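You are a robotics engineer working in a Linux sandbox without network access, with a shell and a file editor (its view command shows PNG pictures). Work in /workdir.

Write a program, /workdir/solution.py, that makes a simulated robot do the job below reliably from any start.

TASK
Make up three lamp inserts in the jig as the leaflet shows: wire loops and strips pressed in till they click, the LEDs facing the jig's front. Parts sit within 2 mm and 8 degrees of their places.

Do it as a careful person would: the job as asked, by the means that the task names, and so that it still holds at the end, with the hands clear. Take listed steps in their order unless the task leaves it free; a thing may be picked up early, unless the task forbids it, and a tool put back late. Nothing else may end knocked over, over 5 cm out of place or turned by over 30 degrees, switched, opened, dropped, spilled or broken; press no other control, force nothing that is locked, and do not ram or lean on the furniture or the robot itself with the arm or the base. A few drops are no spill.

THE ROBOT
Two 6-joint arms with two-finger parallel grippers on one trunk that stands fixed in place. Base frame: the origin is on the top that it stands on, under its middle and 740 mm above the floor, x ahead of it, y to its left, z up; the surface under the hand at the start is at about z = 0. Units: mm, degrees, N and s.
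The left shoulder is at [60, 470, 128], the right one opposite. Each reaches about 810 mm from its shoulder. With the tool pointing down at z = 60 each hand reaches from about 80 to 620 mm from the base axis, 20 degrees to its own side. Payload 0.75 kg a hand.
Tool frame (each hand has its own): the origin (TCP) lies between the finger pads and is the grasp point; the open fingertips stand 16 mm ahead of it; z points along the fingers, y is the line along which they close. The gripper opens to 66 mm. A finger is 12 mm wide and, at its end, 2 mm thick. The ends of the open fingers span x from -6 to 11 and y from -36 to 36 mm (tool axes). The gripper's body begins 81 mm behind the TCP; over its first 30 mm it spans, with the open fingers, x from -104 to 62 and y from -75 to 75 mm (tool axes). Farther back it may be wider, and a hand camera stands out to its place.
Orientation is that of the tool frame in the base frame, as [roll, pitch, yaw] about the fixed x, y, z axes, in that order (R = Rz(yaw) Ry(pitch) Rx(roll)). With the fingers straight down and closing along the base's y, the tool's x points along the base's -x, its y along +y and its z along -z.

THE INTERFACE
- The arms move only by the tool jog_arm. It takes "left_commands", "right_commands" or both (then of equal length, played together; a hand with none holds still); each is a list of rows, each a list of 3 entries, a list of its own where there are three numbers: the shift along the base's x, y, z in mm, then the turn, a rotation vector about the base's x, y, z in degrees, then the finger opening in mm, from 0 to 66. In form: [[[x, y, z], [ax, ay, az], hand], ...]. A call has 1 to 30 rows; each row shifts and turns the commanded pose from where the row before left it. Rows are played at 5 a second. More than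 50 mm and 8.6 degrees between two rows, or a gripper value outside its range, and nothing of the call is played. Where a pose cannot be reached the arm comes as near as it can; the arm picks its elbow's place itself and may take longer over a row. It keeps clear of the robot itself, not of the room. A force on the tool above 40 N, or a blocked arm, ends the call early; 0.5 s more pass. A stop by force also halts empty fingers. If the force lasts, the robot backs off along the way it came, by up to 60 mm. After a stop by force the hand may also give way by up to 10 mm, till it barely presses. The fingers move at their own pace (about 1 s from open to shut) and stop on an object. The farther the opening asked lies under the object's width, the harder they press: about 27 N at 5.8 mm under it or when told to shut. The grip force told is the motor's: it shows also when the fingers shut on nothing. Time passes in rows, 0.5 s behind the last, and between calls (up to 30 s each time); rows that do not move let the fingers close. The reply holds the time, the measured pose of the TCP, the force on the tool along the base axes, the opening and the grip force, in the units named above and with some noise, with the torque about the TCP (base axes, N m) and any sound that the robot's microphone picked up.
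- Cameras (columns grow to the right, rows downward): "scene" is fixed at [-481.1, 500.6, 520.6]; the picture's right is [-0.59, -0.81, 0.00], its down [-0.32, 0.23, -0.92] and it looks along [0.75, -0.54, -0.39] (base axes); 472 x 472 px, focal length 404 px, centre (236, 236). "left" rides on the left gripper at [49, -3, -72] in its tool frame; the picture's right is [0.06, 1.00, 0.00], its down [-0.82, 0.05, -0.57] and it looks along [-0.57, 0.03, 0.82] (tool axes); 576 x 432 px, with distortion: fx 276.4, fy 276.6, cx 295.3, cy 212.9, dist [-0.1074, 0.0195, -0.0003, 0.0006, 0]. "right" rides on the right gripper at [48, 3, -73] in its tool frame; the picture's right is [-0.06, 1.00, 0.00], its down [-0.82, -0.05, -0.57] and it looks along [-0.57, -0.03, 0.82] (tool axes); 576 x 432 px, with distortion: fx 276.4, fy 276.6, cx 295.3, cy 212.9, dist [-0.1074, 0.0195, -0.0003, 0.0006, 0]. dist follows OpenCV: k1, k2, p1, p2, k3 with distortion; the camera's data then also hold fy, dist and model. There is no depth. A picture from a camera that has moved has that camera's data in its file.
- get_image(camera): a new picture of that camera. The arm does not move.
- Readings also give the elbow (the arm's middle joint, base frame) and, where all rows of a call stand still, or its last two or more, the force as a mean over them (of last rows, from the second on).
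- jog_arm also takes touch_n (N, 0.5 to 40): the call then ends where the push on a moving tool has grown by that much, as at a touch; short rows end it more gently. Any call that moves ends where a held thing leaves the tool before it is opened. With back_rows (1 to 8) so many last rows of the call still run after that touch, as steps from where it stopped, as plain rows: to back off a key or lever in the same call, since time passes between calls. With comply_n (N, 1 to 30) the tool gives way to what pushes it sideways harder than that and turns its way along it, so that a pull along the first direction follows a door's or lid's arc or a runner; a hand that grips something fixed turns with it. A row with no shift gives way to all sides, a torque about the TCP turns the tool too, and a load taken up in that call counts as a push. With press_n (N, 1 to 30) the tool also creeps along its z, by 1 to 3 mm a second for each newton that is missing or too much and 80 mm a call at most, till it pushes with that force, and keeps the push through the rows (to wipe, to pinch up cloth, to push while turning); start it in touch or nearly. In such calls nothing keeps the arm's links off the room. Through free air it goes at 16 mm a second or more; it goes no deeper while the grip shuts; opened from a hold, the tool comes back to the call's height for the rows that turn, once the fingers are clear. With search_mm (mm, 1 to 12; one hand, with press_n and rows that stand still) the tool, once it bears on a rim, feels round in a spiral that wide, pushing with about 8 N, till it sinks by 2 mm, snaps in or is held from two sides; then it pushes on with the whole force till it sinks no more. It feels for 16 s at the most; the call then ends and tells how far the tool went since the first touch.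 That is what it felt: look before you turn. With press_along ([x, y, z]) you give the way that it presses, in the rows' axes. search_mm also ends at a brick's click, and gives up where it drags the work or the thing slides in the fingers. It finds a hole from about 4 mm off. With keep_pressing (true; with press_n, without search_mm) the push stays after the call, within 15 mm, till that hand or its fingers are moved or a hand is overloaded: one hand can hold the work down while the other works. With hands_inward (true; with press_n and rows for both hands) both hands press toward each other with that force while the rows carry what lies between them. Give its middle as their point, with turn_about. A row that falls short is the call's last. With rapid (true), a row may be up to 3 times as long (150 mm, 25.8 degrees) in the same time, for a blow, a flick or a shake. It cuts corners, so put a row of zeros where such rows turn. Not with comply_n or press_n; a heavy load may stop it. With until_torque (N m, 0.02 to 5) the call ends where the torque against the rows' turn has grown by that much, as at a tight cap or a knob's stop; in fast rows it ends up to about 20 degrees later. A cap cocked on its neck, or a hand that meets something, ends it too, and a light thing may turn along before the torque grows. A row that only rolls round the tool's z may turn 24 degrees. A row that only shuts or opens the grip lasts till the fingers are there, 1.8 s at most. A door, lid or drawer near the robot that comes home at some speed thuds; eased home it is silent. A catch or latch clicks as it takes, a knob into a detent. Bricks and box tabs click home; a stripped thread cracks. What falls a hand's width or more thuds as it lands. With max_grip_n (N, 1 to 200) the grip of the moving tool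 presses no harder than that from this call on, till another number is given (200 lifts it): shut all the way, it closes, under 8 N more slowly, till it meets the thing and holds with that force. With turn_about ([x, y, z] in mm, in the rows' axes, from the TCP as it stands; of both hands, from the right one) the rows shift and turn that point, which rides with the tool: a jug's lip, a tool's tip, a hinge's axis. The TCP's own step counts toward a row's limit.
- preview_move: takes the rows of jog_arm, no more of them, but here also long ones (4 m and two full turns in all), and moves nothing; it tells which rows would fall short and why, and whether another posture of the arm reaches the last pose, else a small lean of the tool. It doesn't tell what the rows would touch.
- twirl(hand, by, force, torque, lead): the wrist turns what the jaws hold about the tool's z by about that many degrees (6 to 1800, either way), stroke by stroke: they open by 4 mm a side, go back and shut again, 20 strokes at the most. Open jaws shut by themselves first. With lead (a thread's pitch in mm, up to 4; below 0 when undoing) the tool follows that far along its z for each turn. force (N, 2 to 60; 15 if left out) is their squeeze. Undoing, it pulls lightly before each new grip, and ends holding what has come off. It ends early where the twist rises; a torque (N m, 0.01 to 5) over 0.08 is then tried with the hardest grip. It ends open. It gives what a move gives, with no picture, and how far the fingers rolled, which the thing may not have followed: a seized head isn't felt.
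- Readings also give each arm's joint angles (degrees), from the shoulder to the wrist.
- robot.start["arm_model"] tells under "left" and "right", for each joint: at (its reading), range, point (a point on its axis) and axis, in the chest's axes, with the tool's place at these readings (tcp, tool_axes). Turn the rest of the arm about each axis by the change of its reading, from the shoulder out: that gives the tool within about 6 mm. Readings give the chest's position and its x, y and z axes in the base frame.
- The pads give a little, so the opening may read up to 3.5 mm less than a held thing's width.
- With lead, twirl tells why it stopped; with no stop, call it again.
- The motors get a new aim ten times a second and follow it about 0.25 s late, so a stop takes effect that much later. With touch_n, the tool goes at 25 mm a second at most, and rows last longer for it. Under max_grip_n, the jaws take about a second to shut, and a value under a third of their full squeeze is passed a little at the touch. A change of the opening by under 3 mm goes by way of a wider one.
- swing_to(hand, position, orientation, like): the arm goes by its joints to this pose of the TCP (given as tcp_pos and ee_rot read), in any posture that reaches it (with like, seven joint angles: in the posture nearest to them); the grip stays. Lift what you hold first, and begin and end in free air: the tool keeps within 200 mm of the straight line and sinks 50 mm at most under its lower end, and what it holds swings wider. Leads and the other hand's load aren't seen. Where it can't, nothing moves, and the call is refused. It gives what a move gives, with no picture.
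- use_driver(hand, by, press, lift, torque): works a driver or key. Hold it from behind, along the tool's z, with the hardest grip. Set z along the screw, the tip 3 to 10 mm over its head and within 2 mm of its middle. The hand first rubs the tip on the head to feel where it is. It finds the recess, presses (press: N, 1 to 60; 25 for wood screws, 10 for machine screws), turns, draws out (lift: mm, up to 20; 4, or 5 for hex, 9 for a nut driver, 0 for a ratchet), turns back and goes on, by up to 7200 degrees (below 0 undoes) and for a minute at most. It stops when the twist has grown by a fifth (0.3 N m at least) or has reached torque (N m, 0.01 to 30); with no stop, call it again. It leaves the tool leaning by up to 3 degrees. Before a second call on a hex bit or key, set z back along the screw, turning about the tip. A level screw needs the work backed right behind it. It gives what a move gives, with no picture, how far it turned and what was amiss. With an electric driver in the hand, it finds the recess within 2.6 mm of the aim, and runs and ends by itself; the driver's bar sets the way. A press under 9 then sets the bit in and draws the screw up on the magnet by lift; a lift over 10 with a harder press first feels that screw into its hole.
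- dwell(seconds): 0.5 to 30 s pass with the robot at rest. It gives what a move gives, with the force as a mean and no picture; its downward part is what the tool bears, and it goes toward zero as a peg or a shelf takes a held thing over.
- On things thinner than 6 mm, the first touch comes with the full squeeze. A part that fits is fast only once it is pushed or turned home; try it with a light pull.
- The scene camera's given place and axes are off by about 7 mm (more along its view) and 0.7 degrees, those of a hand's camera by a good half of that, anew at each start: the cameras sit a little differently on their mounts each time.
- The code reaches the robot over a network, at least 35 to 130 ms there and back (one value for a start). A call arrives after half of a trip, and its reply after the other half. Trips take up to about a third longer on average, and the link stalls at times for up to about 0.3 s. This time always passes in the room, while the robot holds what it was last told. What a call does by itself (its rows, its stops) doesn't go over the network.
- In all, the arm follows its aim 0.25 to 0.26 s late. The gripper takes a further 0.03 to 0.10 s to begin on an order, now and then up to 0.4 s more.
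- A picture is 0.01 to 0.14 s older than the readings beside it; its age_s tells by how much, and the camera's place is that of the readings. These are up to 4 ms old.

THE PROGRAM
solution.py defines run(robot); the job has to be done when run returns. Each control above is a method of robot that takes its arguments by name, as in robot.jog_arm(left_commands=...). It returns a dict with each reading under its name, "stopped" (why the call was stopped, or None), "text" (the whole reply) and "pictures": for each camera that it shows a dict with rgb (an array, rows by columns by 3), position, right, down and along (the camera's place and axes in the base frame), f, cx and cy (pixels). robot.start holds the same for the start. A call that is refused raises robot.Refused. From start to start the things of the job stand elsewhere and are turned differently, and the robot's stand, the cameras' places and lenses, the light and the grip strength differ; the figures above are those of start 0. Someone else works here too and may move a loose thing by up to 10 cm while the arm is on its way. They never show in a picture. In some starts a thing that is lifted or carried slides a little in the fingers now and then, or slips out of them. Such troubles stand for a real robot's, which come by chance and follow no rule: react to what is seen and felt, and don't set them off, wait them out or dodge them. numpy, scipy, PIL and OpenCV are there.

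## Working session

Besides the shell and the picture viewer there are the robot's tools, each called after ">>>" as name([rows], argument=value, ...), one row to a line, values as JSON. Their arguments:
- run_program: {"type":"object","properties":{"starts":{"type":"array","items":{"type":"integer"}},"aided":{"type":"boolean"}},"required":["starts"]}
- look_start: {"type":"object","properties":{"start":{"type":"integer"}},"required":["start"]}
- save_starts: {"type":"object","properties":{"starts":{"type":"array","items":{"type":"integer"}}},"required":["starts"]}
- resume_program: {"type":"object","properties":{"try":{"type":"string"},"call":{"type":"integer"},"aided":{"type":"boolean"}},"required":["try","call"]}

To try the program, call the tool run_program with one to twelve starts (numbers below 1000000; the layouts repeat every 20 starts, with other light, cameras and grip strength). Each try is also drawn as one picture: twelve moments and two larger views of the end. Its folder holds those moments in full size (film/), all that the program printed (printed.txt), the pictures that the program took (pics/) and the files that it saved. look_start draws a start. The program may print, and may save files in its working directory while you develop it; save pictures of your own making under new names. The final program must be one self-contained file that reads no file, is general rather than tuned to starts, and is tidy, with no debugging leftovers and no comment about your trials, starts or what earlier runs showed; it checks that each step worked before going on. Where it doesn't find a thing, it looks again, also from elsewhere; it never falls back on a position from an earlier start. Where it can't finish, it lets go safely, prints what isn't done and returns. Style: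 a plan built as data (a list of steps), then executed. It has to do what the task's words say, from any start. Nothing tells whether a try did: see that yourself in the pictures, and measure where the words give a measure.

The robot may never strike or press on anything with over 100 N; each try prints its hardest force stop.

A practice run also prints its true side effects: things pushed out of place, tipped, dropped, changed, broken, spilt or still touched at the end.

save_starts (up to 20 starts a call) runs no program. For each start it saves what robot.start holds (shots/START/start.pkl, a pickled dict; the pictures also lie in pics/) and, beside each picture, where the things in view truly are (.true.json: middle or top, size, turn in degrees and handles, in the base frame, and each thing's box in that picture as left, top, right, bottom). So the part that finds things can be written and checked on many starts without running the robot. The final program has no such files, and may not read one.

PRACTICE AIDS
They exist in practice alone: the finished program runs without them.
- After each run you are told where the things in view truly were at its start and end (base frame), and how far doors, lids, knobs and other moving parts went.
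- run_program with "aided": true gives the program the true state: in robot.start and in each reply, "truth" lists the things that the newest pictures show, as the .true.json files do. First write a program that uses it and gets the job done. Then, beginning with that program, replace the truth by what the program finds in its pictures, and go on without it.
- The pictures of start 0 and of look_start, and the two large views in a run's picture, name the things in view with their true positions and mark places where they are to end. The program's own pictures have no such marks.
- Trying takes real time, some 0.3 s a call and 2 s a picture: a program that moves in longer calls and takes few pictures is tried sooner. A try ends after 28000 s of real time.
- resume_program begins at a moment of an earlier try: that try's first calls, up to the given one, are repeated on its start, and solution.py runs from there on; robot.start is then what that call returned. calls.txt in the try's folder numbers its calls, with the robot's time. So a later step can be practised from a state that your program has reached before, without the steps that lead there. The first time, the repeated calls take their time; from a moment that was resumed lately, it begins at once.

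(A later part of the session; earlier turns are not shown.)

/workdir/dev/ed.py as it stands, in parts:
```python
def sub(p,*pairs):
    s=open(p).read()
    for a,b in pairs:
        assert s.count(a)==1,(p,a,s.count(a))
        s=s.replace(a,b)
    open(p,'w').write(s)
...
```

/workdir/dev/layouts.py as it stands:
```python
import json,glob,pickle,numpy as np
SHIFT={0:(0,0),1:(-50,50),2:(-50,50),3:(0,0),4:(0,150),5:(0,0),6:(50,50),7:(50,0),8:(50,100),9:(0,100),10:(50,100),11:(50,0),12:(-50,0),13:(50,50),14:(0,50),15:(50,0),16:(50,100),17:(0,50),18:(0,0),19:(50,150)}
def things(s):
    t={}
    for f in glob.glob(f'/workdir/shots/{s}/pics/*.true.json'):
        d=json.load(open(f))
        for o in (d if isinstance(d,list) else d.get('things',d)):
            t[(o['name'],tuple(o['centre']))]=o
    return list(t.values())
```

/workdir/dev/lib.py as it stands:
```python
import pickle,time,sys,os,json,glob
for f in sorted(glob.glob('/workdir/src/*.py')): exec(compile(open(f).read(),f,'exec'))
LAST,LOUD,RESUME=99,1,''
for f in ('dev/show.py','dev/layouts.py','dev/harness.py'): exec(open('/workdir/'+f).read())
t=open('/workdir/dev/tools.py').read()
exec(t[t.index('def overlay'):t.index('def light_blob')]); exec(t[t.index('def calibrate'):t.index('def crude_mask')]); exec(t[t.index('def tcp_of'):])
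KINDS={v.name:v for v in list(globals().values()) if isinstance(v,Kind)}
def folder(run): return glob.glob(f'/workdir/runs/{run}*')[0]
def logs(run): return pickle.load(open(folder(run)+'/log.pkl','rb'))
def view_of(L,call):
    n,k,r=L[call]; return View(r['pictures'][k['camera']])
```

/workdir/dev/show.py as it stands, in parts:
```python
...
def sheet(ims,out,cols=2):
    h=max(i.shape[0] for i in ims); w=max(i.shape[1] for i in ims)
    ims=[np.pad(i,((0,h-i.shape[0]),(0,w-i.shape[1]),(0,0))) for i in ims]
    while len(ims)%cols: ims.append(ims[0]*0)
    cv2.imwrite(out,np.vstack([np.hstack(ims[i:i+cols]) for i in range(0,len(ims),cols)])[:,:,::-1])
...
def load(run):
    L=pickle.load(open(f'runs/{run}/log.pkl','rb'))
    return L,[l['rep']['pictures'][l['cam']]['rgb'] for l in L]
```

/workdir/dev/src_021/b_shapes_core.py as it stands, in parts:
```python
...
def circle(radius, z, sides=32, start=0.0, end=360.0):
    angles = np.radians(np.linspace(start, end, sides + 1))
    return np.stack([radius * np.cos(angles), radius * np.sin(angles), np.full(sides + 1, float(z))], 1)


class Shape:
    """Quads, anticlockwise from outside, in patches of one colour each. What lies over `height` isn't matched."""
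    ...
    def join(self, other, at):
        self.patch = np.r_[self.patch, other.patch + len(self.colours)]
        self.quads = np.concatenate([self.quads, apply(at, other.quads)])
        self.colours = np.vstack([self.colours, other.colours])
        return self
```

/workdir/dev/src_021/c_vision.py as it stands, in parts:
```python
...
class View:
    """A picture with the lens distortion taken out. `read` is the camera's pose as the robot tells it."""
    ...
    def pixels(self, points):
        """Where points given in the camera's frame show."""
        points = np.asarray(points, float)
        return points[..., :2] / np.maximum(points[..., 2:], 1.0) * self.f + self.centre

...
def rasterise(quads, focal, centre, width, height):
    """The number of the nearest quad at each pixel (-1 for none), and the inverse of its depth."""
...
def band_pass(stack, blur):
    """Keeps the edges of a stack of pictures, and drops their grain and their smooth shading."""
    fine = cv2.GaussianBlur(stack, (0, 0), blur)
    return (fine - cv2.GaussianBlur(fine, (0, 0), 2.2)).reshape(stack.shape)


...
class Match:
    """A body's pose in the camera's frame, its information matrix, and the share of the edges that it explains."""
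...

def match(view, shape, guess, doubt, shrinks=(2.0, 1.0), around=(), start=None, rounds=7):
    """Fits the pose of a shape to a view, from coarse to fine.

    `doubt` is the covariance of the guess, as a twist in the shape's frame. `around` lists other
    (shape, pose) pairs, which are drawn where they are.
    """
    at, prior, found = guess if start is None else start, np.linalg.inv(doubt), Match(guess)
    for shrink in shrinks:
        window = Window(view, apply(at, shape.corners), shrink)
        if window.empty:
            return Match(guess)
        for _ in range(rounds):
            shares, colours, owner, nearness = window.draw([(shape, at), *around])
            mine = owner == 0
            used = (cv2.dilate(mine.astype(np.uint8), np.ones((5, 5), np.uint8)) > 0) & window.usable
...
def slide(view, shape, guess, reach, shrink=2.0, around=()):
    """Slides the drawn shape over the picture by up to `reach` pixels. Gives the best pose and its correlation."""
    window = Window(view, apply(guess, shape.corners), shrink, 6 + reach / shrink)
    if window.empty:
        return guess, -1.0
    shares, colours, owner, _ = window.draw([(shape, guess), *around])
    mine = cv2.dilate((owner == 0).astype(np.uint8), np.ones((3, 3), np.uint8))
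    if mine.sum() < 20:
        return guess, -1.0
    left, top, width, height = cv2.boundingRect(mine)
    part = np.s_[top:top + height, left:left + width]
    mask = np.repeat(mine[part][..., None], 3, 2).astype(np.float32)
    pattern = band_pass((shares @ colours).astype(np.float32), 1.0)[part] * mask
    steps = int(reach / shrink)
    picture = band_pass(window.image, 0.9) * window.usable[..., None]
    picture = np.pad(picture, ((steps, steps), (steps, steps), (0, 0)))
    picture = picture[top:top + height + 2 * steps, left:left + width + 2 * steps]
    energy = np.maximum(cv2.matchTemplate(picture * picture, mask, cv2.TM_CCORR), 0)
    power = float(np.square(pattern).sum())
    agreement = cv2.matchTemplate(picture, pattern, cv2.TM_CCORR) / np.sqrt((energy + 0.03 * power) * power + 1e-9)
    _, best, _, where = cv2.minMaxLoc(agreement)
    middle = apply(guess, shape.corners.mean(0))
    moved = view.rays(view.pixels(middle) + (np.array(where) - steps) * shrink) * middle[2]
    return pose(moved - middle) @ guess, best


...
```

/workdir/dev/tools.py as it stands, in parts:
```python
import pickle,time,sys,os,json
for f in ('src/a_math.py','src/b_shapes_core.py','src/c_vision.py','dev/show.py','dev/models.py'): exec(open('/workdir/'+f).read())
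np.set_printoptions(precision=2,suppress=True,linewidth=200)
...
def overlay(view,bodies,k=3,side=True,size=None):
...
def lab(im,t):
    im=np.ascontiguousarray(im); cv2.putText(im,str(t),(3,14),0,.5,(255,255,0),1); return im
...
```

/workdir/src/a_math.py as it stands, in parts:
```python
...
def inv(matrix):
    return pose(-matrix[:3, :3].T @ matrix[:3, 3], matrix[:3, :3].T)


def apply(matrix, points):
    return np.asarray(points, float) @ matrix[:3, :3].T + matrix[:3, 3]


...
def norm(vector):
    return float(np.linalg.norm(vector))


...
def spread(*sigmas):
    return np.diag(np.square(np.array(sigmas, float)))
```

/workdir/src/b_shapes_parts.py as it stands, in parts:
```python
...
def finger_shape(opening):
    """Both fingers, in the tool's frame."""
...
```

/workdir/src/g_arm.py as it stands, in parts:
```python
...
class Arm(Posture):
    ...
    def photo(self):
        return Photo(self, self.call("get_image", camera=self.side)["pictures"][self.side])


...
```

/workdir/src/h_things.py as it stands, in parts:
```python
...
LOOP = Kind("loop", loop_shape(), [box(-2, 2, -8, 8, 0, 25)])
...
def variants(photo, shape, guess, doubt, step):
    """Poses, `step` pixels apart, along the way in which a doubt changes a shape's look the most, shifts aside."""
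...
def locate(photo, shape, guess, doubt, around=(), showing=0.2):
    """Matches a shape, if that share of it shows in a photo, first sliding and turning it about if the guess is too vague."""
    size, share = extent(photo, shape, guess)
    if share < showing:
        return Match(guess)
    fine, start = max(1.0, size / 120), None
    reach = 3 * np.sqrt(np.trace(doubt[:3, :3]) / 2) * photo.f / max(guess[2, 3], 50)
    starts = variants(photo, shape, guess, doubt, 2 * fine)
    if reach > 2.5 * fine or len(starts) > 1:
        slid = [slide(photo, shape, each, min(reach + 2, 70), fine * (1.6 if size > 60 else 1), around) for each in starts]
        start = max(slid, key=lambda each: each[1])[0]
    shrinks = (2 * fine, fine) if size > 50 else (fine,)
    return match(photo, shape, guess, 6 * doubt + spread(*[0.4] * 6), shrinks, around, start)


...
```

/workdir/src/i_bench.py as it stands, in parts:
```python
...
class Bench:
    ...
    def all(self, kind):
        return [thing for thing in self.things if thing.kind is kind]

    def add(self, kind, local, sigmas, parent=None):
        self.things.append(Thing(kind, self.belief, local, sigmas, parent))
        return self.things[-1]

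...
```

View /workdir/view/a.png

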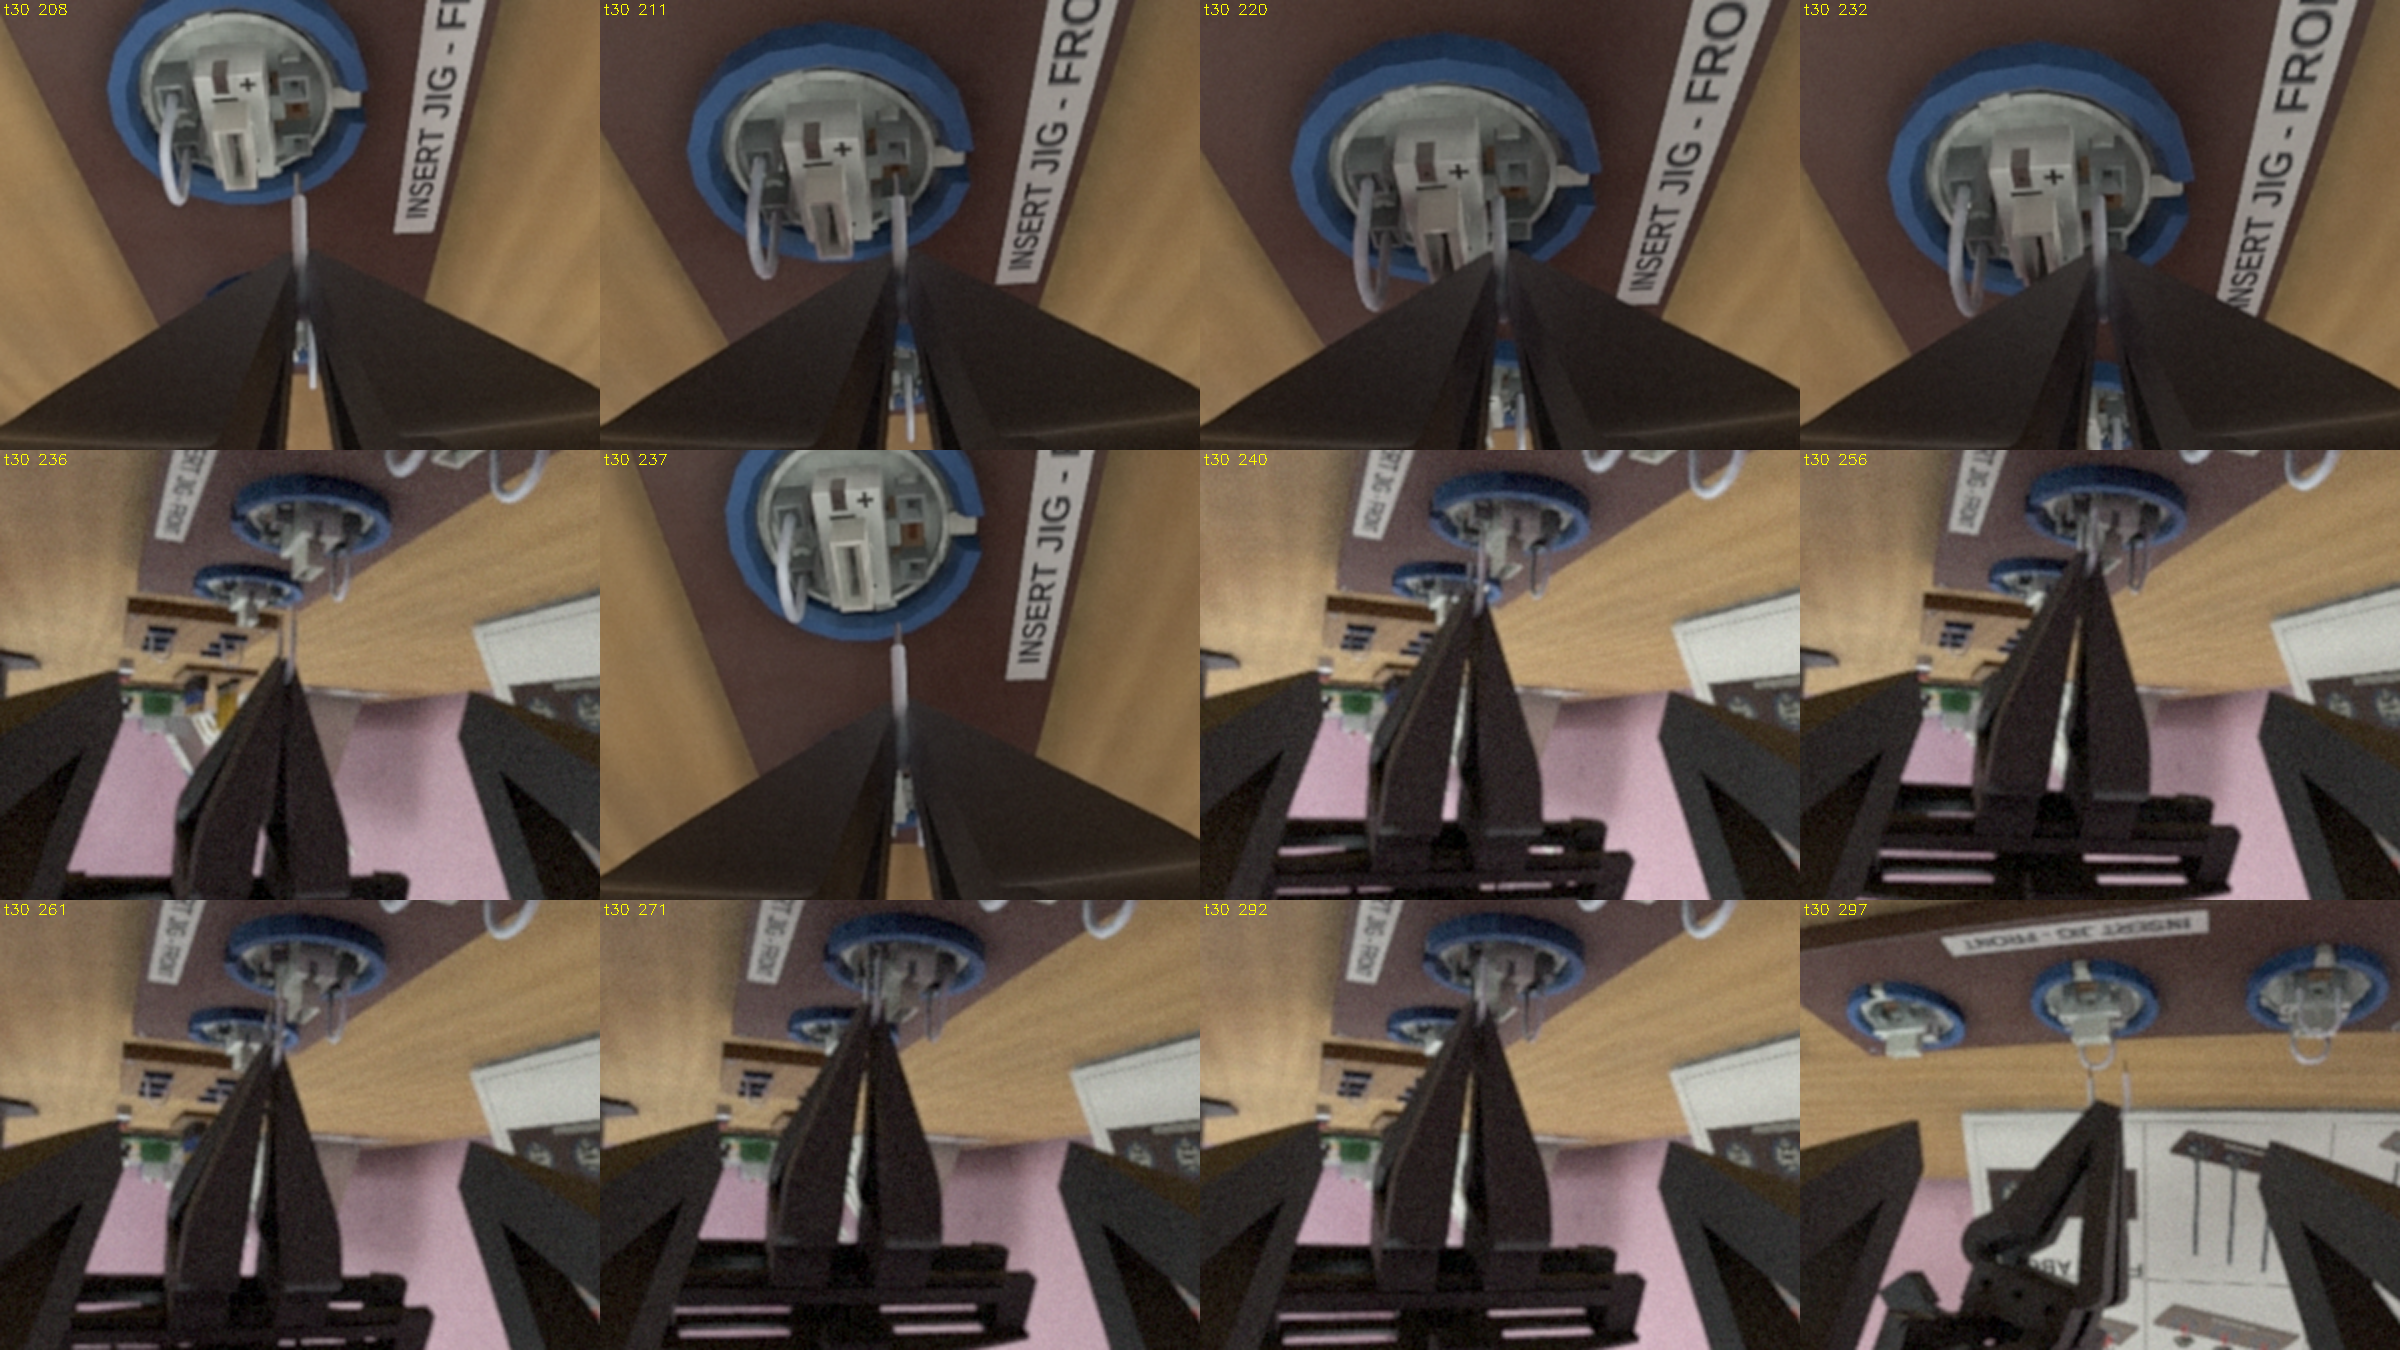

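```bash
cd /workdir && sed -n '/def overlay/,/def light_blob/p' dev/tools.py; cat dev/show.py; cat > /tmp/a.py <<'E'
exec(open('/workdir/dev/lib.py').read())
L,M=logs('027_start30'); ims=[]
for m in M:
    if m[1]=='loop' and m[0] in (208,211,220,224,232,236,237,240):
        v=view_of(L,m[0])
        for at,t in ((m[2],'guess'),(m[3],'found')):
            ims.append(lab(overlay(v,[(LOOP.shape,at)],size=130),f'{m[0]} {t} {m[4]:.2f}'))
sheet(ims,'/workdir/view/a.png',4)
E
python3 /tmp/a.py
```

```text
def overlay(view,bodies,k=3,side=True,size=None):
    w=Window(view,apply(bodies[0][1],bodies[0][0].corners))
    if w.empty: return np.zeros((20,20,3),np.uint8)
    if size: k=size/max(w.width,w.height)
    im=cv2.resize((np.clip(w.image,0,1)**1.6*255).astype(np.uint8),None,fx=k,fy=k,interpolation=cv2.INTER_CUBIC)
    quads=np.concatenate([apply(a,s.quads) for s,a in bodies]); patch=np.concatenate([[-1]]+[s.patch+1000*i for i,(s,a) in enumerate(bodies)])
    q,_=rasterise(quads,w.f*k,w.centre*k+(k-1)/2,im.shape[1],im.shape[0]); q=patch[q+1]
    e=np.zeros(q.shape,bool); e[1:]|=q[1:]!=q[:-1]; e[:,1:]|=q[:,1:]!=q[:,:-1]
    o=im.copy(); o[e]=(o[e]*.35+np.array([255,0,0])*.65).astype(np.uint8)
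    return np.hstack([im,o]) if side else o
def lab(im,t):
    im=np.ascontiguousarray(im); cv2.putText(im,str(t),(3,14),0,.5,(255,255,0),1); return im
def light_blob(view,near,r=90):
import pickle,sys,cv2,numpy as np
def sheet(ims,out,cols=2):
    h=max(i.shape[0] for i in ims); w=max(i.shape[1] for i in ims)
    ims=[np.pad(i,((0,h-i.shape[0]),(0,w-i.shape[1]),(0,0))) for i in ims]
    while len(ims)%cols: ims.append(ims[0]*0)
    cv2.imwrite(out,np.vstack([np.hstack(ims[i:i+cols]) for i in range(0,len(ims),cols)])[:,:,::-1])
def crop(im,x0,y0,x1,y1,k=3,rot=False,gamma=1):
    c=im[max(0,y0):y1,max(0,x0):x1]
    if gamma!=1: c=(255*(c/255.)**gamma).astype(np.uint8)
    c=cv2.resize(c,None,fx=k,fy=k,interpolation=cv2.INTER_CUBIC)
    return np.ascontiguousarray(c[::-1,::-1] if rot else c)
def load(run):
    L=pickle.load(open(f'runs/{run}/log.pkl','rb'))
    return L,[l['rep']['pictures'][l['cam']]['rgb'] for l in L]
```

View /workdir/view/a.png

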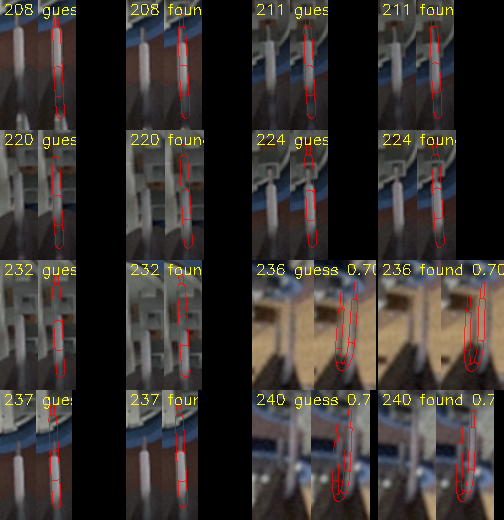

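```bash
cd /workdir && cat > /tmp/a.py <<'E'
import glob,re,numpy as np
np.set_printoptions(precision=1,suppress=True,linewidth=200)
def arr(s): return np.array(s.split(),float)
for f in sorted(glob.glob('runs/027*/notes.txt')):
    print(f[5:17],end=': ')
    out=[];kind=None;first=True
    for l in open(f):
        if m:=re.search(r'chosen (\w+)',l): kind=m[1]; first=True
        if (m:=re.search(r'pinch \[(.*?)\]',l)) and first:
            p=arr(m[1]); first=False; out.append(f'{kind[0]}({p[0]:.1f},{p[2]:.1f},{p[4]:.1f})')
    print(' '.join(out))
print()
for f in sorted(glob.glob('runs/027*/notes.txt')):
    print(f[5:17]); seq=[]
    for l in open(f):
        if m:=re.search(r'chosen (\w+)',l): kind=m[1]
        if m:=re.search(r'press (\d+) \[(.*?)\] (\w+)',l):
            p=arr(m[2]); seq.append(f'({p[0]:.1f},{p[1]:.1f},{p[2]:.1f}){"*" if m[3]=="True" else ""}')
        if (m:=re.search(r'eased \[(.*?)\] (\w+)',l)):
            if kind=='loop' and f[14:16] not in ('24','30','28'): print('   ',kind[0],''.join(seq),m[2][0])
            seq=[]
E
python3 /tmp/a.py
```

```text
027_start20/: c(0.5,-0.1,0.6) c(0.2,2.9,-0.1) c(-0.2,0.8,-0.5) l(2.5,0.7,0.8) l(3.8,1.1,-0.2) l(0.3,0.1,0.1) l(0.6,0.2,0.5) l(0.4,0.1,0.2) l(0.0,0.0,0.0) s(-1.9,0.4,-1.1) s(-2.5,0.6,-0.3) s(-2.8,0.1,-1.5)
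027_start23/: 
027_start24/: c(1.0,0.1,-1.4) c(0.3,-0.2,-0.2) c(-0.4,0.3,-1.8) c(0.2,-0.6,-1.9) c(0.2,0.3,-0.1) c(-0.1,0.2,-0.3) l(-0.0,-0.2,0.1) l(-0.2,-0.1,-0.2) l(2.0,0.5,0.4) l(2.0,0.5,0.2) l(3.0,0.7,0.3) l(-0.0,-0.1,0.2)
027_start25/: c(0.4,2.2,-0.9) c(-0.1,-0.3,-0.1) c(0.3,0.2,0.1) l(2.6,0.6,1.0) l(0.3,0.1,0.2) l(0.4,0.1,0.1) l(-0.1,-0.0,-0.3) l(0.3,0.1,0.1) l(0.2,0.1,0.1) s(-1.8,0.8,-1.6) s(-1.6,0.8,-0.1) s(-1.6,0.6,-1.1)
027_start27/: c(-0.1,0.5,0.3) c(0.6,-0.2,0.3) c(0.2,1.2,0.2) l(0.2,0.1,-0.2) l(0.3,0.2,0.1) l(0.7,0.3,-0.0) l(0.8,0.3,0.3) l(0.7,0.3,-0.1) l(0.0,-0.0,0.1) s(-0.5,2.0,-0.4) s(-0.7,1.8,-1.2) s(-1.8,1.3,-1.9)
027_start28/: c(-0.2,0.3,0.3) c(-0.4,-0.2,0.0) c(-0.1,0.5,-0.9) l(0.8,0.3,-0.1) l(-0.8,-0.2,0.1) l(1.6,0.5,-0.1) l(-0.0,-0.0,0.1) l(1.3,0.5,0.5) l(1.9,0.6,0.7) s(-4.7,-2.6,1.9) s(-1.9,1.0,-1.2) s(-1.8,0.4,-1.4)
027_start29/: c(-0.1,-0.4,-0.1) l(1.7,0.5,0.5) l(1.2,0.4,0.4)
027_start30/: c(-0.0,-0.2,-0.4) c(0.3,-0.4,0.0) c(-0.5,-0.1,0.2) l(-0.7,-0.3,0.2) l(0.3,0.1,0.1) l(-0.1,-0.1,0.1) l(3.0,0.8,0.8) s(-1.6,-0.1,0.2) s(-3.2,-1.1,-0.9) s(-1.6,-0.7,-2.5)
027_start31/: 
027_start32/: c(-0.4,-0.6,0.2) c(0.7,-0.1,0.2) c(-0.3,-0.0,-0.2) l(0.1,-0.1,0.6) l(1.4,0.4,0.7) l(3.8,1.0,1.3) l(-0.8,-0.4,-0.3) l(2.5,0.7,1.4) l(0.6,0.1,0.3) s(-0.7,0.2,0.1) s(-1.9,0.0,-0.9) s(-1.9,0.5,-1.4)
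027_start33/: c(-0.4,-0.1,0.0) c(-0.6,-0.5,-0.4) c(-0.1,-0.2,0.1) l(-0.3,-0.0,-0.3) l(0.1,0.1,0.0) l(2.8,0.7,-1.1) l(-0.1,0.0,-0.2) l(-0.2,0.0,-0.3) l(0.7,0.3,0.2) s(-1.0,0.1,-0.7) s(-1.4,0.4,-0.8) s(-1.3,-0.0,-0.6)
027_start35/: c(-0.1,0.7,-0.4) c(0.2,1.0,0.1) c(0.5,0.4,-0.1) l(-0.1,-0.0,-0.0) l(-0.5,-0.2,-0.2) l(1.1,0.5,-0.1) l(-0.3,-0.0,-0.3) l(0.3,-0.0,0.2) l(0.0,0.0,0.0) s(-0.8,0.3,-1.6) s(-2.0,-0.1,-1.9) s(-1.6,0.4,-2.0)

027_start20/
    l (-0.2,0.5,-2.5)(0.5,1.1,1.7)(-0.3,-0.2,2.3)(0.1,-0.1,3.6)*(0.2,-0.0,3.6)* T
    l (-0.3,1.4,-3.4)(-0.2,1.2,-0.8)(-0.0,1.7,1.8)(-0.3,1.9,2.9)*(-0.1,2.5,3.2)* T
    l (-0.3,-0.0,-3.7)(-0.6,-0.3,-1.4)(-1.2,0.1,0.7)*(-1.0,-0.2,1.4)*(-0.8,-0.1,1.4)* T
    l (-0.4,-0.3,-4.5)(-1.1,0.1,-3.1)(-0.7,-0.7,-1.6)(-1.3,-2.6,-0.9)(-1.6,-2.5,-0.1)*(-1.4,-2.3,0.0)* T
    l (-0.3,-0.2,-2.2)(-0.5,0.3,0.8)*(-0.4,0.1,0.9)* T
    l (-0.9,0.3,-3.2)(-0.8,-0.9,-1.3)(-0.7,-0.7,0.4)*(-0.6,-0.7,1.1)*(-0.6,-0.7,1.1)* T
027_start23/
027_start24/
027_start25/
    l (0.4,2.0,1.4)(-0.7,0.2,1.6)(-0.8,1.1,2.6)*(-0.7,1.2,2.6)* T
    l (-0.6,0.5,-1.6)(-0.8,-0.2,0.4)*(-1.1,-0.9,0.7)* T
    l (0.1,1.1,-2.9)(-1.1,-0.4,-2.7)(-0.3,0.7,-0.0)(-0.2,0.3,0.9)*(-0.2,0.3,0.9)* T
    l (-0.2,0.8,-2.6)(0.1,0.2,0.3)(0.1,-0.1,1.5)*(0.2,-0.1,1.5)* T
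    l (0.7,0.3,-2.4)(0.3,0.2,-0.8)(0.4,-0.4,0.3)*(0.3,-0.4,0.4)* T
    l (-0.6,0.6,-2.1)(-0.6,-0.4,1.2)*(-0.6,-0.5,1.5)* T
027_start27/
    l (0.6,1.0,-1.5)(0.2,0.5,0.6)(-0.0,0.4,2.6)*(-0.1,0.6,2.9)* T
    l (0.2,-0.7,-6.5)(-0.0,-1.3,-6.0)(-0.6,0.4,-3.9)(-0.1,0.6,-1.1)(0.3,-0.1,0.5)*(0.2,-0.0,0.4)* T
    l (-0.5,-0.0,-3.6)(-1.2,-0.8,-1.5)(-0.9,-1.8,-1.1)(-0.9,-1.3,0.0)*(-0.7,-1.0,0.1)* T
    l (1.1,0.9,-2.4)(0.8,0.0,-1.4)(1.0,-0.0,-1.0)(0.6,0.6,-0.8)(0.6,0.8,0.1)(-0.2,0.0,1.1)(-0.7,0.1,1.0)(-1.1,0.2,1.3)(-1.0,0.6,1.1) F
    l (-0.3,0.6,-3.6)(0.4,0.0,-1.8)(0.3,-0.5,-0.8)(-0.0,-1.0,-0.4)(-0.6,-0.4,-0.3)(-0.5,0.5,0.0)(0.2,0.7,0.5)(0.9,0.7,0.6) F
    l (0.5,1.0,-1.6)(0.6,-0.0,-0.5)(0.5,0.1,1.0)(0.0,-1.2,1.8)(0.1,-0.9,2.5)(-0.6,-1.8,2.5)(-0.7,-1.7,2.9)(-1.0,-1.2,3.7)(-1.3,-1.6,4.2) F
    l (-0.7,0.2,-4.2)(-0.7,-0.1,-0.6)(-0.1,0.4,2.8)(0.1,0.5,5.4) F
    l (-0.4,-0.5,-4.2)(-0.9,-2.7,-2.0)(-1.4,-3.4,-0.6)(-2.0,-5.5,0.8) F
    l (-1.7,-1.2,-5.6)(-1.6,-2.9,-3.3)(-1.4,-2.0,0.2)(-1.5,-3.0,0.8)*(-1.0,-2.6,1.2)* T
    l (0.3,0.6,-1.7)(-0.1,0.8,0.6)*(-0.5,0.5,0.7)* T
    l (-0.1,-0.2,-1.6)(0.2,0.5,1.5)*(0.2,0.4,1.6)* T
027_start28/
027_start29/
    l (0.6,0.7,-1.5)(-0.1,0.4,1.0)*(-0.2,1.0,1.5)* T
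    l (1.2,1.2,-3.0)(1.3,1.8,-0.2)(1.0,1.5,1.4)*(0.8,1.5,1.9)* T
027_start30/
027_start31/
027_start32/
    l (-0.8,0.2,-2.8)(-0.9,-0.9,-1.2)(-0.7,-0.8,0.2)*(-0.6,-0.9,0.5)* T
    l (0.3,0.8,-1.6)(-0.3,0.7,0.6)(-0.8,-0.6,0.7)(-0.2,-0.1,1.6)*(-0.3,-0.1,1.8)* T
    l (-0.2,-0.1,-2.1)(0.1,1.0,2.4)(-0.4,-0.5,2.9)(-0.5,-0.5,2.9)(-0.6,-0.5,3.0)(-0.7,-0.4,2.9)(-0.7,-0.3,3.0) F
    l (-0.2,-0.2,-3.0)(-1.1,-2.1,-2.4)(-0.8,-3.1,-0.4)(-1.0,-4.4,0.6) F
    l (-0.7,-0.4,-4.1)(-0.3,0.2,-0.8)(-0.3,-1.2,-0.4)*(-0.1,-0.6,0.2)* T
    l (-1.2,-0.1,-2.7)(-1.0,-1.3,-1.2)(-0.8,-1.9,0.3)(-0.5,-2.0,0.8)*(-0.2,-1.7,1.3)* T
    l (-0.2,1.2,-1.6)(0.7,1.1,0.5)*(0.5,1.2,0.7)* T
    l (0.4,0.3,-2.5)(1.2,-0.8,0.3)(0.5,-0.8,1.3)*(0.0,-0.6,1.6)* T
027_start33/
    l (0.4,-0.2,-2.4)(0.5,-0.4,0.5)*(0.1,-0.7,0.5)* T
    l (-0.7,0.1,-5.5)(-0.4,0.0,-3.4)(0.2,-0.8,-0.5)(0.1,-2.0,0.7)*(0.1,-1.4,0.7)* T
    l (1.0,0.6,-2.2)(0.7,1.3,0.9)(-0.2,-0.3,0.7)(-0.1,0.0,2.3)*(-0.1,0.1,2.2)* T
    l (0.4,0.4,-1.0)(-0.1,-0.4,0.2)(-0.3,-0.3,0.7)*(-0.0,0.4,1.4)*(-0.2,0.7,1.2)* T
    l (0.5,0.1,-1.2)(-0.3,-0.5,1.2)*(-0.3,-0.6,1.5)* T
    l (-0.7,0.6,-1.8)(-0.9,0.2,1.0)(-0.3,0.3,1.9)*(-0.1,0.8,2.1)* T
027_start35/
    l (-1.5,-1.1,-5.2)(-1.8,-2.2,-3.7)(-1.4,-2.5,-1.9)(-1.8,-2.9,-0.0)(-1.3,-2.7,0.6)*(-0.5,-1.7,1.4)*(-0.4,-1.5,1.2)* T
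    l (-0.3,0.4,-2.5)(-0.6,-0.6,-0.9)(-0.4,-1.2,0.1)*(-0.1,-0.1,0.0)* T
    l (-0.2,1.4,-1.9)(-0.2,1.0,0.2)(-0.4,1.0,1.4)*(-0.5,1.2,1.7)* T
    l (-0.8,0.2,-4.3)(-1.2,0.3,-1.4)(-0.9,0.1,0.2)*(-1.1,-0.1,0.5)* T
    l (1.4,1.2,-1.7)(0.3,0.9,0.3)*(0.3,0.8,0.4)* T
    l (0.2,1.6,-4.3)(0.5,1.5,-2.8)(0.5,1.4,-1.7)(0.2,1.1,-0.4)(0.5,0.8,0.6)(0.3,0.5,0.9)(0.3,0.4,1.8)*(0.2,0.5,2.1)* T
```

```bash
cd /workdir && cat >> dev/lib.py <<'E'
def remake(L,m):
    """view with the fingers masked, and the scenery, for a logged measurement"""
    v=view_of(L,m[0]); hidden=rasterise(apply(inv(m[7]),finger_shape(m[8]).quads),v.f,v.centre,*v.size)[0]>=0
    v.usable=v.usable&(cv2.dilate(hidden.astype(np.uint8),np.ones((3,3),np.uint8))==0)
    def bounds(p): q=v.pixels(p); return q.min(0),q.max(0)
    lo,hi=bounds(apply(m[2],KINDS[m[1]].shape.corners)); around=[]
    for name,at in m[9]:
        p=apply(at,KINDS[name].shape.corners); a,b=bounds(p)
        if p[:,2].max()>20 and (a<hi+8).all() and (b>lo-8).all(): around.append((KINDS[name].shape,at))
    return v,around
E
cat > /tmp/a.py <<'E'
exec(open('/workdir/dev/lib.py').read())
cases=[]
for run in sorted(glob.glob('runs/027*')+glob.glob('runs/021*')):
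    run=run[5:]
    try: L,M=pickle.load(open(f'runs/{run}/log.pkl','rb'))
    except Exception: continue
    prev=None
    for m in M:
        if m[1]!='loop': continue
        held=m[8]<3 and m[2][2,3]<140
        if held and prev is False:
            cases.append((run,m,*remake(L,m)))
        prev=held
import copy
pickle.dump([(r,m,v.__dict__,[(next(k for k in KINDS if KINDS[k].shape is s),a) for s,a in ar]) for r,m,v,ar in cases],open('/tmp/held.pkl','wb'))
print(len(cases))
E
OMP_NUM_THREADS=1 python3 /tmp/a.py
```

```text
311
```

```bash
cd /workdir && cat > /tmp/b.py <<'E'
exec(open('/workdir/dev/lib.py').read())
C=[]
for r,m,d,ar in pickle.load(open('/tmp/held.pkl','rb')):
    s=np.sqrt(np.diag(m[6]))
    if abs(s[3]-2.5)<0.04 and abs(s[2]-1.2)<0.05:
        v=View.__new__(View); v.__dict__=d; C.append((r,m,v,[(KINDS[k].shape,a) for k,a in ar]))
print(len(C))
def variant(splits,pin=(110,105,100),pinr=.5):
    def wire(path, radius):
        along = np.gradient(path, axis=0)
        across = np.cross(along / np.linalg.norm(along, axis=1, keepdims=True), X)
        section = circle(radius, 0, 8)[None]
        rings = path[:, None] + section[..., :1] * X + section[..., 1:2] * across[:, None]
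        return np.stack([rings[:-1, :-1], rings[:-1, 1:], rings[1:, 1:], rings[1:, :-1]], 2)
    arch = [(0, 7.05 * x, 17.36 + 6.68 * y) for x, y, _ in circle(1, 0, 10, 0, 180)]
    body = wire(np.array([(0, 7.05, 5), (0, 7.05, 16.4), *arch, (0, -7.05, 16.4), (0, -7.05, 5)]), 0.95)
    shape = Shape()
    for part in np.split(body, splits): shape.add(part, (185, 183, 180))
    for y in (7.05, -7.05): shape.add(wire(np.array([(0, y, 0), (0, y, 5.0)]), pinr), pin)
    return shape
if __name__=='__main__':
  for name,sh in (('old',variant((2,5,9,12))),('one',variant(())),('two',variant((7,))),('3',variant((5,9)))):
    out=[]
    for r,m,v,ar in C:
        f=locate(v,sh,m[2],m[6],ar,0.08)
        # elevation of the near tip in the picture, in mm
        tips=[(0,7.05,5),(0,-7.05,5)]; t=min(tips,key=lambda t:v.pixels(apply(m[2],t))[1])
        d=(v.pixels(apply(f.at,t))-v.pixels(apply(m[2],t)))*apply(m[2],t)[2]/v.f
        out.append((*d,f.score))
    out=np.array(out); print(name,'median',np.median(out,0),'std',out.std(0)); print(np.sort(out[:,1])); print(np.sort(out[:,2])[:10])
E
OMP_NUM_THREADS=1 python3 /tmp/b.py
```

```text
95
old median [ 0.14 -0.2   0.73] std [0.17 1.42 0.1 ]
[-5.24 -4.88 -4.   -3.95 -3.81 -3.79 -3.4  -3.3  -3.25 -2.65 -2.65 -2.59 -2.46 -2.4  -2.18 -2.02 -1.96 -1.88 -1.81 -1.57 -1.26 -1.09 -1.01 -0.96 -0.93 -0.91 -0.9  -0.84 -0.84 -0.77 -0.77 -0.71 -0.69 -0.67 -0.54 -0.52
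 -0.5  -0.47 -0.47 -0.43 -0.41 -0.39 -0.38 -0.28 -0.26 -0.26 -0.24 -0.2  -0.2  -0.18 -0.18 -0.17 -0.14 -0.11 -0.09 -0.08 -0.07 -0.05 -0.04 -0.03  0.02  0.04  0.06  0.08  0.09  0.1   0.11  0.15  0.17  0.18  0.2   0.25
  0.3   0.32  0.34  0.35  0.36  0.36  0.36  0.37  0.37  0.39  0.41  0.41  0.41  0.46  0.66  0.67  0.78  0.89  0.93  0.93  1.    1.14  3.17]
[0.29 0.37 0.41 0.51 0.52 0.56 0.56 0.59 0.6  0.6 ]
one median [ 0.14 -0.22  0.73] std [0.17 1.39 0.1 ]
[-5.27 -4.83 -4.   -3.91 -3.75 -3.73 -3.41 -3.25 -2.63 -2.63 -2.55 -2.52 -2.31 -2.18 -2.1  -2.02 -1.86 -1.84 -1.81 -1.4  -1.24 -1.1  -1.   -0.97 -0.92 -0.88 -0.87 -0.84 -0.82 -0.77 -0.76 -0.74 -0.67 -0.62 -0.54 -0.52
 -0.51 -0.47 -0.47 -0.43 -0.41 -0.37 -0.36 -0.28 -0.26 -0.25 -0.25 -0.22 -0.2  -0.18 -0.16 -0.16 -0.15 -0.11 -0.1  -0.07 -0.05 -0.04 -0.03  0.01  0.04  0.05  0.06  0.1   0.11  0.11  0.12  0.17  0.18  0.19  0.2   0.25
  0.29  0.31  0.33  0.34  0.34  0.36  0.36  0.38  0.38  0.38  0.39  0.41  0.42  0.48  0.66  0.66  0.79  0.88  0.9   0.93  1.01  1.14  3.14]
[0.29 0.37 0.5  0.52 0.55 0.56 0.56 0.59 0.6  0.6 ]
two median [ 0.14 -0.22  0.73] std [0.17 1.4  0.1 ]
[-5.27 -4.83 -4.   -3.91 -3.77 -3.75 -3.41 -3.25 -2.63 -2.63 -2.55 -2.51 -2.43 -2.38 -2.18 -2.02 -1.86 -1.84 -1.81 -1.41 -1.24 -1.1  -1.01 -0.97 -0.92 -0.88 -0.87 -0.84 -0.82 -0.77 -0.76 -0.75 -0.67 -0.62 -0.54 -0.52
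 -0.51 -0.47 -0.47 -0.43 -0.41 -0.37 -0.36 -0.28 -0.26 -0.25 -0.24 -0.22 -0.2  -0.18 -0.16 -0.15 -0.14 -0.11 -0.1  -0.07 -0.06 -0.04 -0.03  0.01  0.02  0.04  0.06  0.1   0.11  0.11  0.12  0.16  0.17  0.17  0.2   0.25
  0.29  0.31  0.34  0.34  0.34  0.35  0.36  0.37  0.37  0.39  0.41  0.41  0.41  0.48  0.66  0.66  0.79  0.89  0.91  0.93  1.01  1.14  3.17]
[0.29 0.37 0.5  0.52 0.55 0.55 0.56 0.59 0.6  0.6 ]
3 median [ 0.14 -0.22  0.73] std [0.17 1.4  0.1 ]
[-5.28 -4.84 -4.   -3.91 -3.77 -3.72 -3.41 -3.25 -2.64 -2.63 -2.55 -2.53 -2.43 -2.38 -2.18 -2.02 -1.86 -1.85 -1.81 -1.41 -1.24 -1.1  -1.01 -0.97 -0.92 -0.88 -0.87 -0.84 -0.82 -0.77 -0.76 -0.75 -0.67 -0.62 -0.54 -0.52
 -0.51 -0.47 -0.47 -0.43 -0.41 -0.37 -0.36 -0.28 -0.26 -0.25 -0.24 -0.22 -0.2  -0.18 -0.16 -0.15 -0.14 -0.11 -0.1  -0.07 -0.07 -0.04 -0.03  0.01  0.03  0.04  0.06  0.1   0.11  0.11  0.12  0.16  0.17  0.17  0.2   0.25
  0.29  0.31  0.34  0.34  0.34  0.36  0.36  0.37  0.37  0.39  0.41  0.41  0.41  0.48  0.66  0.67  0.79  0.89  0.93  0.93  1.01  1.14  3.16]
[0.29 0.37 0.51 0.52 0.55 0.56 0.56 0.59 0.6  0.6 ]
```

```bash
cd /workdir && cat > /tmp/c.py <<'E'
__name__='x'; exec(open('/tmp/b.py').read())
ims=[]; sh=LOOP.shape
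for r,m,v,ar in C:
    f=locate(v,sh,m[2],m[6],ar,0.08); g=match(v,sh,m[2],6*m[6]+spread(*[.4]*6),(1.0,),ar)
    tips=[(0,7.05,5),(0,-7.05,5)]; t=min(tips,key=lambda t:v.pixels(apply(m[2],t))[1])
    d=[((v.pixels(apply(a.at,t))-v.pixels(apply(m[2],t)))*apply(m[2],t)[2]/v.f)[1] for a in (f,g)]
    if abs(d[0])>1.8 and len(ims)<12:
        print(r,m[0],np.round(d,1),round(f.score,2),round(g.score,2))
        c=v.pixels(apply(m[2],t)).astype(int); k=6
        im=(np.clip(v.image[c[1]-28:c[1]+34,c[0]-14:c[0]+14],0,1)**1.6*255).astype(np.uint8); im=cv2.resize(im,None,fx=k,fy=k,interpolation=cv2.INTER_CUBIC)
        us=cv2.resize(v.usable[c[1]-28:c[1]+34,c[0]-14:c[0]+14].astype(np.uint8),None,fx=k,fy=k,interpolation=0); im[us==0,2]=90
        for a,col,x in ((m[2],(0,255,0),-30),(f.at,(255,0,0),30)):
            for z in (0,5):
                p=((v.pixels(apply(a,(0,t[1],z)))-c+(14,28)+.5)*k).astype(int); cv2.line(im,(p[0]+x,p[1]),(p[0]+x//2,p[1]),col,2)
        ims.append(lab(im,f'{r[-2:]} {m[0]}'))
sheet(ims,'view/a.png',6)
E
OMP_NUM_THREADS=1 python3 /tmp/c.py
```

```text
95
021_start1 213 [-2.2 -1. ] 0.65 0.63
021_start6 184 [-3.3  0.3] 0.73 0.79
021_start6 242 [-1.8 -0.3] 0.78 0.76
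027_start20 95 [-3.8  0.4] 0.7 0.78
027_start20 118 [-4.9  0.5] 0.73 0.74
027_start24 1178 [-2.4  0.5] 0.56 0.62
027_start24 1271 [-2.6  1.2] 0.65 0.77
027_start24 1347 [-3.8 -0.3] 0.67 0.72
027_start25 98 [-3.9 -0.4] 0.64 0.67
027_start28 196 [-2.5  0.6] 0.68 0.8
027_start28 239 [-2.   0.5] 0.72 0.84
027_start28 334 [-2.6 -0.1] 0.8 0.9
```

View /workdir/view/a.png

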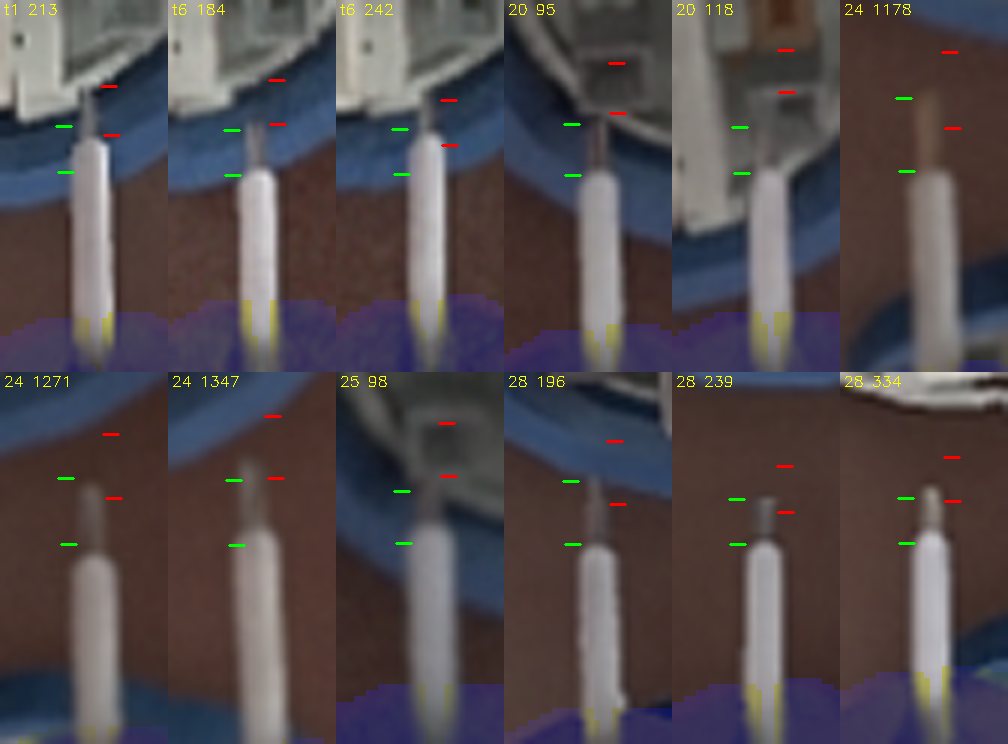

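```bash
cd /workdir && cat dev/ed.py && cp -r src dev/src_027 && cat > /tmp/e.py <<'E'
exec(open('/workdir/dev/ed.py').read())
sub('src/c_vision.py',
("""    picture = band_pass(window.image, 0.9) * window.usable[..., None]
    picture = np.pad(picture, ((steps, steps), (steps, steps), (0, 0)))
    picture = picture[top:top + height + 2 * steps, left:left + width + 2 * steps]
    energy = np.maximum(cv2.matchTemplate(picture * picture, mask, cv2.TM_CCORR), 0)
    power = float(np.square(pattern).sum())
    agreement = cv2.matchTemplate(picture, pattern, cv2.TM_CCORR) / np.sqrt((energy + 0.03 * power) * power + 1e-9)
""","""
    def correlate(values, weights):
        values = np.pad(values * window.usable[..., None], ((steps, steps), (steps, steps), (0, 0)))
        return cv2.matchTemplate(values[top:top + height + 2 * steps, left:left + width + 2 * steps], weights, cv2.TM_CCORR)

    picture, power = band_pass(window.image, 0.9), np.square(pattern)
    energy = np.maximum(correlate(picture * picture, mask), 0) + 0.03 * power.sum()
    shown = 0.9 * correlate(np.ones_like(picture), power) + 0.1 * power.sum()
    agreement = correlate(picture, pattern) / np.sqrt(energy * shown + 1e-9)
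"""))
sub('src/h_things.py',
("""    fine, start = max(1.0, size / 120), None
    reach = 3 * np.sqrt(np.trace(doubt[:3, :3]) / 2) * photo.f / max(guess[2, 3], 50)
    starts = variants(photo, shape, guess, doubt, 2 * fine)
    if reach > 2.5 * fine or len(starts) > 1:
        slid = [slide(photo, shape, each, min(reach + 2, 70), fine * (1.6 if size > 60 else 1), around) for each in starts]
        start = max(slid, key=lambda each: each[1])[0]
    shrinks = (2 * fine, fine) if size > 50 else (fine,)
    return match(photo, shape, guess, 6 * doubt + spread(*[0.4] * 6), shrinks, around, start)
""","""    fine, starts = max(1.0, size / 120), [guess]
    reach = 3 * np.sqrt(np.trace(doubt[:3, :3]) / 2) * photo.f / max(guess[2, 3], 50)
    turned = variants(photo, shape, guess, doubt, 2 * fine)
    if reach > 2.5 * fine or len(turned) > 1:
        slid = [slide(photo, shape, each, min(reach + 2, 70), fine * (1.6 if size > 60 else 1), around) for each in turned]
        starts.append(max(slid, key=lambda each: each[1])[0])
    shrinks = (2 * fine, fine) if size > 50 else (fine,)
    return max((match(photo, shape, guess, 6 * doubt + spread(*[0.4] * 6), shrinks, around, start) for start in starts),
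               key=lambda found: found.score)
"""))
sub('src/c_vision.py',("def match(view, shape, guess, doubt, shrinks=(2.0, 1.0), around=(), start=None, rounds=7):","def match(view, shape, guess, doubt, shrinks, around, start, rounds=7):"),
("at, prior, found = guess if start is None else start, np.linalg.inv(doubt), Match(guess)","at, prior, found = start, np.linalg.inv(doubt), Match(guess)"))
E
python3 /tmp/e.py; sed -i "s/for name,sh in (('old'.*/for name,sh in (('old',variant((2,5,9,12))),('one',variant(()))):/" /tmp/b.py; OMP_NUM_THREADS=1 python3 /tmp/b.py
```

```text
def sub(p,*pairs):
    s=open(p).read()
    for a,b in pairs:
        assert s.count(a)==1,(p,a,s.count(a))
        s=s.replace(a,b)
    open(p,'w').write(s)
def cut(p,first,last,new):
    s=open(p).read(); a=s.index(first); b=s.index(last,a) if last else len(s)
    open(p,'w').write(s[:a]+new+s[b:])
95
old median [0.17 0.1  0.77] std [0.15 0.55 0.1 ]
[-1.81 -1.15 -1.01 -0.97 -0.9  -0.84 -0.84 -0.78 -0.77 -0.76 -0.71 -0.65 -0.64 -0.52 -0.51 -0.47 -0.43 -0.43 -0.42 -0.4  -0.38 -0.35 -0.34 -0.33 -0.3  -0.29 -0.26 -0.24 -0.2  -0.17 -0.15 -0.14 -0.14 -0.11 -0.11 -0.1
 -0.1  -0.08 -0.08 -0.07 -0.05  0.    0.02  0.06  0.07  0.08  0.09  0.1   0.11  0.12  0.12  0.15  0.17  0.18  0.18  0.21  0.24  0.25  0.25  0.26  0.28  0.29  0.31  0.32  0.34  0.34  0.35  0.35  0.36  0.36  0.36  0.4
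  0.4   0.41  0.41  0.41  0.41  0.44  0.44  0.47  0.51  0.57  0.61  0.63  0.67  0.68  0.76  0.79  0.89  0.93  0.93  1.02  1.11  1.14  1.15]
[0.36 0.38 0.51 0.52 0.56 0.59 0.6  0.61 0.61 0.62]
one median [0.17 0.1  0.77] std [0.15 0.55 0.1 ]
[-1.81 -1.15 -1.   -0.98 -0.91 -0.9  -0.86 -0.83 -0.75 -0.75 -0.67 -0.64 -0.62 -0.51 -0.5  -0.45 -0.43 -0.42 -0.42 -0.41 -0.39 -0.34 -0.34 -0.33 -0.31 -0.3  -0.26 -0.25 -0.22 -0.16 -0.16 -0.16 -0.15 -0.11 -0.11 -0.1
 -0.09 -0.07 -0.07 -0.05 -0.04  0.    0.04  0.06  0.07  0.09  0.09  0.1   0.1   0.11  0.11  0.17  0.17  0.17  0.18  0.18  0.2   0.25  0.25  0.29  0.29  0.31  0.32  0.34  0.34  0.34  0.34  0.35  0.36  0.36  0.38  0.38
  0.39  0.41  0.41  0.41  0.42  0.45  0.47  0.5   0.57  0.57  0.62  0.63  0.66  0.69  0.79  0.79  0.88  0.9   0.93  1.04  1.11  1.14  1.17]
[0.36 0.37 0.5  0.52 0.56 0.59 0.6  0.6  0.61 0.61]
```

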